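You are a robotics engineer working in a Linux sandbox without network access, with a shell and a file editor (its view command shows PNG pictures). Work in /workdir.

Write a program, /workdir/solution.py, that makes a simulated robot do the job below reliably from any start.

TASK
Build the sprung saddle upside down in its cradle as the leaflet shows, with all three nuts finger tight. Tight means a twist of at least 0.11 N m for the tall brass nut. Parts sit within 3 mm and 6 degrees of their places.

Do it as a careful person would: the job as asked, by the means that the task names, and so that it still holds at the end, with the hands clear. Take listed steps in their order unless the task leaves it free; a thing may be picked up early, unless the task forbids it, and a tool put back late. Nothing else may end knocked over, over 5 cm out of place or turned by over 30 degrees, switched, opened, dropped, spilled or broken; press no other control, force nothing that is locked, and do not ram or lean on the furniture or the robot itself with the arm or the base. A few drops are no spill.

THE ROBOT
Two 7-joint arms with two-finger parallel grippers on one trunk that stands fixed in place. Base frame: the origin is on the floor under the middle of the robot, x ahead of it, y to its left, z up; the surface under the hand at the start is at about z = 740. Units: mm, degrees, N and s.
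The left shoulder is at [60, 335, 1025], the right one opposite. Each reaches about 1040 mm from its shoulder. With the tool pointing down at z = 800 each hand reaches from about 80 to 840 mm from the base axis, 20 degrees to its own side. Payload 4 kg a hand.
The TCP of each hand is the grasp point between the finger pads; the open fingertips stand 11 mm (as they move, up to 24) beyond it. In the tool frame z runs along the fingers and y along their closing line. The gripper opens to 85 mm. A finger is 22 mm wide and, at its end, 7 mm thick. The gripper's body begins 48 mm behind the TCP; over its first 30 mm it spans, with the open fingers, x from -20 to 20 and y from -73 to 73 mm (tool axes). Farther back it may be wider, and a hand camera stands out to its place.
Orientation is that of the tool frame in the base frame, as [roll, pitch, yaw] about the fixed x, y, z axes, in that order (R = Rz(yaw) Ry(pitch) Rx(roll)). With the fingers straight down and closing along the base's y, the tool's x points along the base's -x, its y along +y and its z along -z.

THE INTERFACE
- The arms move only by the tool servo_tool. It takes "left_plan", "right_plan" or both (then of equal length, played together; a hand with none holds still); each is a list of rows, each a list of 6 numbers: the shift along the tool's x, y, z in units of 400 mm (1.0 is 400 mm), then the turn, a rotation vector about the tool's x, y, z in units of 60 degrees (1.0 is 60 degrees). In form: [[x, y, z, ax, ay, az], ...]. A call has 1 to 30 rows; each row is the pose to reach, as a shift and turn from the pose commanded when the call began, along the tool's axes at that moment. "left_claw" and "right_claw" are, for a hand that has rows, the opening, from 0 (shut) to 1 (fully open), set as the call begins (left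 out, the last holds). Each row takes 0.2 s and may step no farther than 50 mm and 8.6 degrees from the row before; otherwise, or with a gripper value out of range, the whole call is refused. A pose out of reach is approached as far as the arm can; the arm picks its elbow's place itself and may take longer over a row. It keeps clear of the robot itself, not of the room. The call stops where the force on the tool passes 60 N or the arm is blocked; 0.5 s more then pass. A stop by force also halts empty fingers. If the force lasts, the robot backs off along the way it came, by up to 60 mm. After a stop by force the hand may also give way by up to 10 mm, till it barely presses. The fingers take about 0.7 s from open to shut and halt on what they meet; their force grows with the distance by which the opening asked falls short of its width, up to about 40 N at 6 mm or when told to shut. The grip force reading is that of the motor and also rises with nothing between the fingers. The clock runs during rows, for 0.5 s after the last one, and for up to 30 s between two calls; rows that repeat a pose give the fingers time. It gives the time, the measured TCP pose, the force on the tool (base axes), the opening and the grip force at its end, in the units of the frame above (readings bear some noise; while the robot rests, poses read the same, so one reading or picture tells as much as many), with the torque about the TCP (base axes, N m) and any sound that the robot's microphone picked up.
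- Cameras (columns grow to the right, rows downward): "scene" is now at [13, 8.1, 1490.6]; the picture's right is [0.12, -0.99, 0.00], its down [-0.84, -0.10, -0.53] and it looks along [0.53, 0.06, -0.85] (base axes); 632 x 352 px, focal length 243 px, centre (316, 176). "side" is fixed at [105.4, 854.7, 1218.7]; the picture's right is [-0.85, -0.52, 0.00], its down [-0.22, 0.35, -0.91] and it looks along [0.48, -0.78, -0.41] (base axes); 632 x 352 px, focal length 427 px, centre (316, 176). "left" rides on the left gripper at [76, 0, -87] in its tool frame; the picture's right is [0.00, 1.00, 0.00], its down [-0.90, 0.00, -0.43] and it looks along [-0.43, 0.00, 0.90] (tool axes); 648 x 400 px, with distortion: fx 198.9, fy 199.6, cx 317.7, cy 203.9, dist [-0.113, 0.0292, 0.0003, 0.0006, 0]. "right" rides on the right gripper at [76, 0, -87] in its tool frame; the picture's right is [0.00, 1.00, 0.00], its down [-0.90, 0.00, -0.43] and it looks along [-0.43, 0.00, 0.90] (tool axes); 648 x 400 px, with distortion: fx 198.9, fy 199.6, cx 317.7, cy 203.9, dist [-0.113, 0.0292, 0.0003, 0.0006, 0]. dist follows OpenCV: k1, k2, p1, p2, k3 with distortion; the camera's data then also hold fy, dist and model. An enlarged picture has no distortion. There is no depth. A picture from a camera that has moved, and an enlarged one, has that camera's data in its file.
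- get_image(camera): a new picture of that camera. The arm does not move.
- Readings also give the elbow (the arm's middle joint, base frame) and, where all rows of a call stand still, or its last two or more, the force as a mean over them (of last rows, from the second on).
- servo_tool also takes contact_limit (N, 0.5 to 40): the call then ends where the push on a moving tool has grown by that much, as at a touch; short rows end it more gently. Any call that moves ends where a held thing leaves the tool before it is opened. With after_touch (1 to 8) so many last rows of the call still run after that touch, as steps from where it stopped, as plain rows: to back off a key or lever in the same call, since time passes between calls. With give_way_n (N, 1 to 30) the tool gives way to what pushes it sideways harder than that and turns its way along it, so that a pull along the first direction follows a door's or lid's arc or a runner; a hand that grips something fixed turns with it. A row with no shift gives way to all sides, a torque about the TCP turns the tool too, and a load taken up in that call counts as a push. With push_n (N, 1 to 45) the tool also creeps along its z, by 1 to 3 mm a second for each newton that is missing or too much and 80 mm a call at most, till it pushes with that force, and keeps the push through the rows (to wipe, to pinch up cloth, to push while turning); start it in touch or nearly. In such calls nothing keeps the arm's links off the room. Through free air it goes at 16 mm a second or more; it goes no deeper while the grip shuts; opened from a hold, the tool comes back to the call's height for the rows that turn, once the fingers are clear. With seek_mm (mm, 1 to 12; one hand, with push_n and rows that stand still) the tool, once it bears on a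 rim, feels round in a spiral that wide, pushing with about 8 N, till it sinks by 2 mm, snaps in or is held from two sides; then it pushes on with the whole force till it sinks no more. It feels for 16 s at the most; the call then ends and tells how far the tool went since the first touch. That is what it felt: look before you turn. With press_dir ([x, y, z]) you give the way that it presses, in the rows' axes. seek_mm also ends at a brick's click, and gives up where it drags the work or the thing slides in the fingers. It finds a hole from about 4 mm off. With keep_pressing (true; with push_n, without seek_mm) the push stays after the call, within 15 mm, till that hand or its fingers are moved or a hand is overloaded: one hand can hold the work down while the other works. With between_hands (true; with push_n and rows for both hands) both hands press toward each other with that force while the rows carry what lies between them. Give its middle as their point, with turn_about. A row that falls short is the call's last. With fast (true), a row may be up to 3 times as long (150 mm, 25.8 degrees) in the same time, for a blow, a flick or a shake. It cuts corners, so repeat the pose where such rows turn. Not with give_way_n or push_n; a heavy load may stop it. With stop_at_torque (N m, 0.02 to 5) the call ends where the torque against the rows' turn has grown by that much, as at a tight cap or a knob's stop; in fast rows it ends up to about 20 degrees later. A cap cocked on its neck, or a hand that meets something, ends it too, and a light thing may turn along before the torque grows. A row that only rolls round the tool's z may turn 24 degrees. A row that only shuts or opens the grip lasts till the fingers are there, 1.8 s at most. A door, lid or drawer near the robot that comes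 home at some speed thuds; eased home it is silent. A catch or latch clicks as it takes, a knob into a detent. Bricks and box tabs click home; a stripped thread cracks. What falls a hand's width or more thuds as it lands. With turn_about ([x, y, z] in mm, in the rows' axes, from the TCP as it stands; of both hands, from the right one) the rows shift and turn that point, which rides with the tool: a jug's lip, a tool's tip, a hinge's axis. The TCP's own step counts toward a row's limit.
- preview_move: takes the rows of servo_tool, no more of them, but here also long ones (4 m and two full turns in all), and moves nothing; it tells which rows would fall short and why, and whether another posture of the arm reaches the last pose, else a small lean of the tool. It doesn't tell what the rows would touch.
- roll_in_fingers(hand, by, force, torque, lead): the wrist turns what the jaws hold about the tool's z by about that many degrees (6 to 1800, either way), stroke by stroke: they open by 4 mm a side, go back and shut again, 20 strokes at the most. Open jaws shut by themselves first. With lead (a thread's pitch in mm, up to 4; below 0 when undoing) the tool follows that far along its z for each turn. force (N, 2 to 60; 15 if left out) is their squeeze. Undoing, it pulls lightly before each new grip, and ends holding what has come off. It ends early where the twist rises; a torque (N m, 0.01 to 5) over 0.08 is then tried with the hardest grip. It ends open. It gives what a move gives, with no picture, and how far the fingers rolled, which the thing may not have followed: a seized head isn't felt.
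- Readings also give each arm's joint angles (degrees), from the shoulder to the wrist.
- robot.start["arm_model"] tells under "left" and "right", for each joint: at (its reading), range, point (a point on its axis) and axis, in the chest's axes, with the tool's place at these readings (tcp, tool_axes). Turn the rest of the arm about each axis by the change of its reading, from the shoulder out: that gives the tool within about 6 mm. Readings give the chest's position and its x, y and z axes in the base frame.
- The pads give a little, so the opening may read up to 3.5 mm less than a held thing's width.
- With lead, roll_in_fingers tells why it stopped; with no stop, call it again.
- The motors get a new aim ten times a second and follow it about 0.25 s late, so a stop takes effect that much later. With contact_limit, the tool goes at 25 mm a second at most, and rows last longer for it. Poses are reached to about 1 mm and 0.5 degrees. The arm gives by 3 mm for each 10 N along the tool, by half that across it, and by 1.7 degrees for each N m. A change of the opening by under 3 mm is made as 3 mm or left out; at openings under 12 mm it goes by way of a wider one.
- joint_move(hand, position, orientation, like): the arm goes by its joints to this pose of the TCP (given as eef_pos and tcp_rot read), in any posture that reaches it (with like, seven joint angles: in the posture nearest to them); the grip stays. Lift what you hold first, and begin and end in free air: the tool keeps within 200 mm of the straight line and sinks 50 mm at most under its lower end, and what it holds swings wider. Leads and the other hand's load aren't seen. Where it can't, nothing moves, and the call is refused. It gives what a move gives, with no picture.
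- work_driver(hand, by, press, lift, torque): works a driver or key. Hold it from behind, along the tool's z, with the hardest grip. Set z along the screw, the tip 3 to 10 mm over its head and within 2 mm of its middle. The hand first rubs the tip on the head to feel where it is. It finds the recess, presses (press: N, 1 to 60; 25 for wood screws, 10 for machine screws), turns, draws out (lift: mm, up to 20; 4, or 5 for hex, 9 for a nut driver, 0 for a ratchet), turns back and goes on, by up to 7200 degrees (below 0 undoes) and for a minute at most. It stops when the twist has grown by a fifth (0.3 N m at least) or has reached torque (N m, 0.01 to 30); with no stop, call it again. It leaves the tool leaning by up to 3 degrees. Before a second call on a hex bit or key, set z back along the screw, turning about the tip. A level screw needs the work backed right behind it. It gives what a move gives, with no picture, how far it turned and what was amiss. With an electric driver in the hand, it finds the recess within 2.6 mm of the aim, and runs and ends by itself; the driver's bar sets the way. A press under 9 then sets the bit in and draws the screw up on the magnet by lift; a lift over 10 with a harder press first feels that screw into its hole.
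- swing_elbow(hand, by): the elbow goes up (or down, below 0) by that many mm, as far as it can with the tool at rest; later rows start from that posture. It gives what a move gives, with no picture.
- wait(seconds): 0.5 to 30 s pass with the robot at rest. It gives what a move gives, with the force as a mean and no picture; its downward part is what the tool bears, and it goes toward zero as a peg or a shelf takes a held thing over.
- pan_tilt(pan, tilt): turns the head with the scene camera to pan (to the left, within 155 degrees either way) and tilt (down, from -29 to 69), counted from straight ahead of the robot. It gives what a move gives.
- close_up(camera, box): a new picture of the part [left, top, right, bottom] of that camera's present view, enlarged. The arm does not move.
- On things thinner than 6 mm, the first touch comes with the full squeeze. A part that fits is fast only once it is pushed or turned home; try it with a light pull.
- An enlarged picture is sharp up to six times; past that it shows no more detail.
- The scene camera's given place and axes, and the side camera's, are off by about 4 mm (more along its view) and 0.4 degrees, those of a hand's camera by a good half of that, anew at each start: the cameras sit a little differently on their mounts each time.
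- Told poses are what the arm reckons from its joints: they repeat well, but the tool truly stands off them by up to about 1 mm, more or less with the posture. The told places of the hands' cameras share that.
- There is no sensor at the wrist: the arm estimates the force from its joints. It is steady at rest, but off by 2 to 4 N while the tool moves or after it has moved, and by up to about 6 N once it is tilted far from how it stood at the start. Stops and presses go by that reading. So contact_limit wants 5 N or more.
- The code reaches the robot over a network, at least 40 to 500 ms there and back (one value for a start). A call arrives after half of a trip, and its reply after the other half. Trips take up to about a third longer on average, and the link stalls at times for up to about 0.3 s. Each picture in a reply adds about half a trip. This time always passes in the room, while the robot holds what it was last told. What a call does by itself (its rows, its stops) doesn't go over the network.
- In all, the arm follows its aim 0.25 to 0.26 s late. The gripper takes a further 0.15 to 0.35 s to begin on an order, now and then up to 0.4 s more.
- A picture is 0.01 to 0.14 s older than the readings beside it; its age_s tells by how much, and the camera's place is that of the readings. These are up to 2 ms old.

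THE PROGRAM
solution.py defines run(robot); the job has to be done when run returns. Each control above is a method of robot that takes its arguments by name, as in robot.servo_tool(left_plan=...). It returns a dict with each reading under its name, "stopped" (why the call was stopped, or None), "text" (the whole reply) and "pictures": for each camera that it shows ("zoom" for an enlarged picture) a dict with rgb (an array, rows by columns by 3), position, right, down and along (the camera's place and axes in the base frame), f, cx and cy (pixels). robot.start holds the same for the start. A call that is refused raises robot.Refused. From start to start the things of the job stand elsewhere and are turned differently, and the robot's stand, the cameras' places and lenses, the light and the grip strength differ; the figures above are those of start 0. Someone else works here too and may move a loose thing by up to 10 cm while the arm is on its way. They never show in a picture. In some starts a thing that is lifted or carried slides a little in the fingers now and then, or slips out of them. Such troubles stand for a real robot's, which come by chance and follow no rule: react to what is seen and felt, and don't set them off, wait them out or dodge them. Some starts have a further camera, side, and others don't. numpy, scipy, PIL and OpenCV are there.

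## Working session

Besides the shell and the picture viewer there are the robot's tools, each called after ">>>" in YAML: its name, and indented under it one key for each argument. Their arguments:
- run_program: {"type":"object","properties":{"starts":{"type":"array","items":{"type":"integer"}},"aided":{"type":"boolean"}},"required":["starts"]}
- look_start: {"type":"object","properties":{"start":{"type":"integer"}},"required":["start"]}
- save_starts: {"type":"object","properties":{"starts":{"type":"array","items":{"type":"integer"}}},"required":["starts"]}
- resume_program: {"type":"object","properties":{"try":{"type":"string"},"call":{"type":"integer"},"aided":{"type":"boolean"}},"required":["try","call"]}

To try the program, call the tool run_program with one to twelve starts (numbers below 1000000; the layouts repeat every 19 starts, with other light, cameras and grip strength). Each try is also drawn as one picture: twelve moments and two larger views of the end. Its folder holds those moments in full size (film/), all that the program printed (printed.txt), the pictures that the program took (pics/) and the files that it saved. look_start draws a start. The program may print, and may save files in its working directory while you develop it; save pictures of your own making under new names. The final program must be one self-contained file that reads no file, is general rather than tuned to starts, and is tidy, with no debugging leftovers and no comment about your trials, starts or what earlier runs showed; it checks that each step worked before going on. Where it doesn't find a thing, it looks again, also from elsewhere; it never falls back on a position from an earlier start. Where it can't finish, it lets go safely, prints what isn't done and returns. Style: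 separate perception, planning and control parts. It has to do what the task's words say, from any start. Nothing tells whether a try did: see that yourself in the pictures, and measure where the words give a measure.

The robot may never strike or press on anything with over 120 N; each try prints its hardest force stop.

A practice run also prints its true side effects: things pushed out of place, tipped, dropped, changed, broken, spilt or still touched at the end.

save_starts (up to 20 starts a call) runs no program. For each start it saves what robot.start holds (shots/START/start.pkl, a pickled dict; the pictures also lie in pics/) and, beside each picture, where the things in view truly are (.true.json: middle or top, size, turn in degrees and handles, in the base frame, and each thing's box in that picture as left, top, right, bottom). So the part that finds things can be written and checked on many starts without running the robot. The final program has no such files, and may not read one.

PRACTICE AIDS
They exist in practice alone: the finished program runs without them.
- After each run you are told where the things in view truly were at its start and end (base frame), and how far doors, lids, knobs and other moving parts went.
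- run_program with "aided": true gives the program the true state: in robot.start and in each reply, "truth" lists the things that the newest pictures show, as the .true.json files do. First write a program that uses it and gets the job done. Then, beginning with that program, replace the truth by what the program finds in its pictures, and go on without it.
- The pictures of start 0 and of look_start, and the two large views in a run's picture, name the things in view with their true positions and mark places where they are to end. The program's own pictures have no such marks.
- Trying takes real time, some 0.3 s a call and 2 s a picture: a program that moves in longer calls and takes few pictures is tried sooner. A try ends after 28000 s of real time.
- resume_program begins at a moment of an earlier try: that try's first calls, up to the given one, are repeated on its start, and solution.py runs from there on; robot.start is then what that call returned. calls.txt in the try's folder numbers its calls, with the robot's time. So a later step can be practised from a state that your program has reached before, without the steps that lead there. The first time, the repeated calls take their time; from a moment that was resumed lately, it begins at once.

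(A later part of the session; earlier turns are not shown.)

View /workdir/runs/029_start406/film.png

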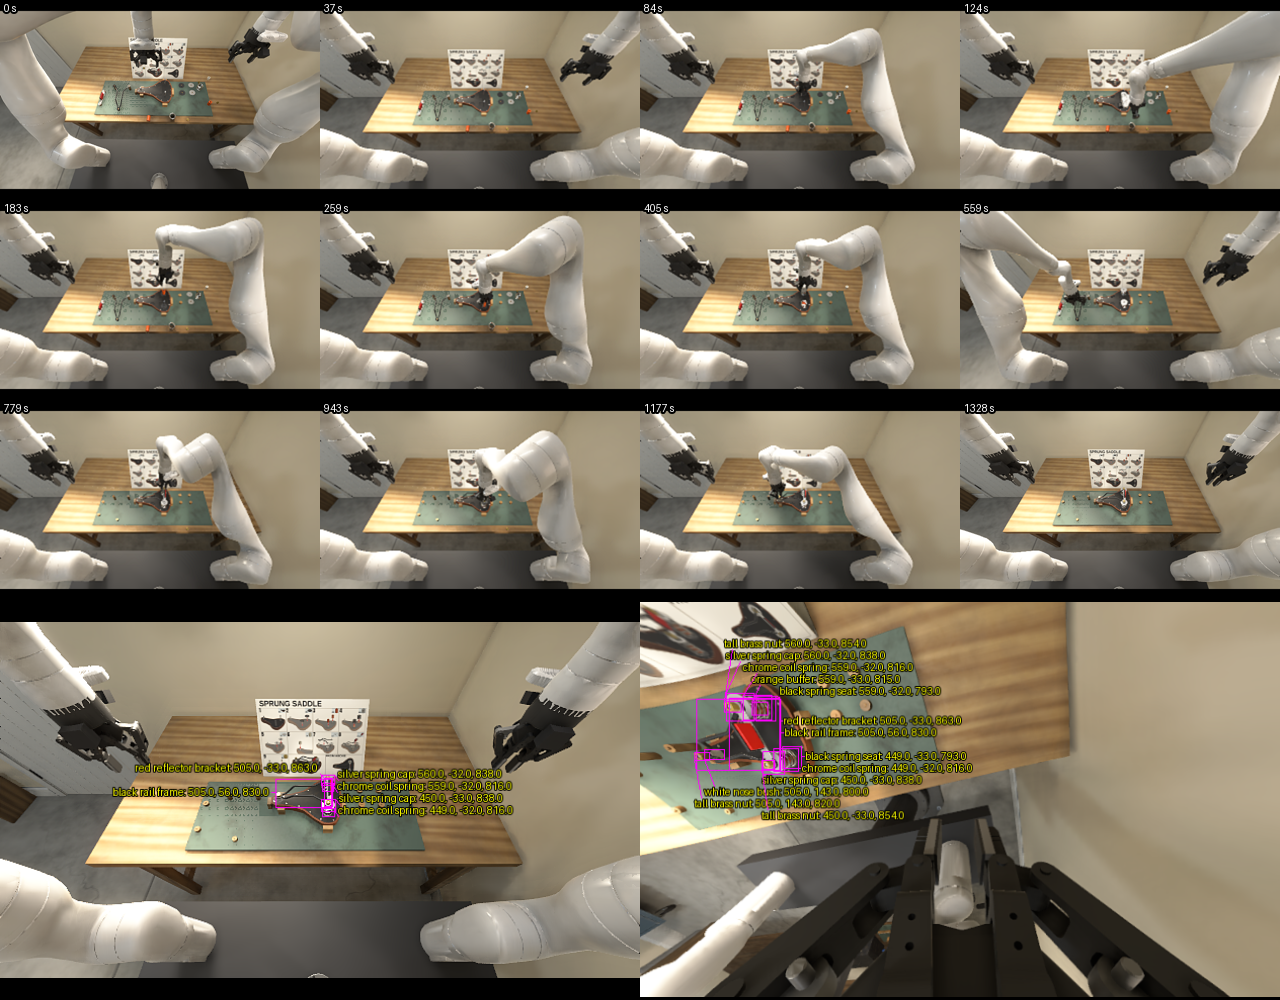

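View /workdir/dev/m1.png

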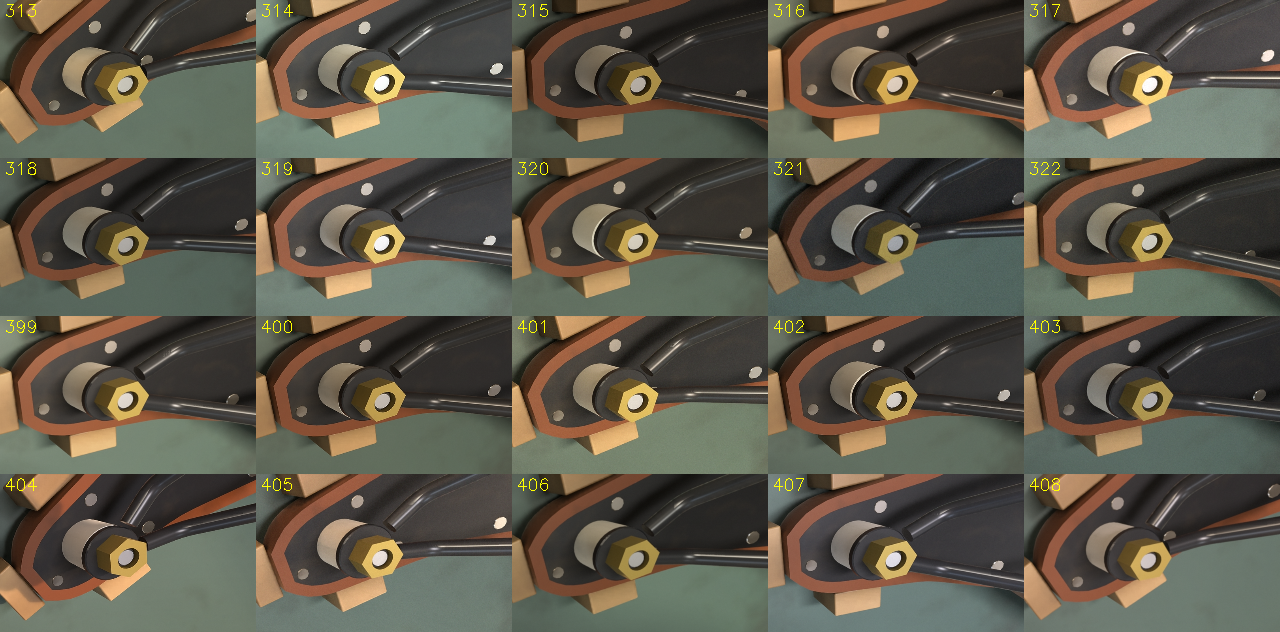

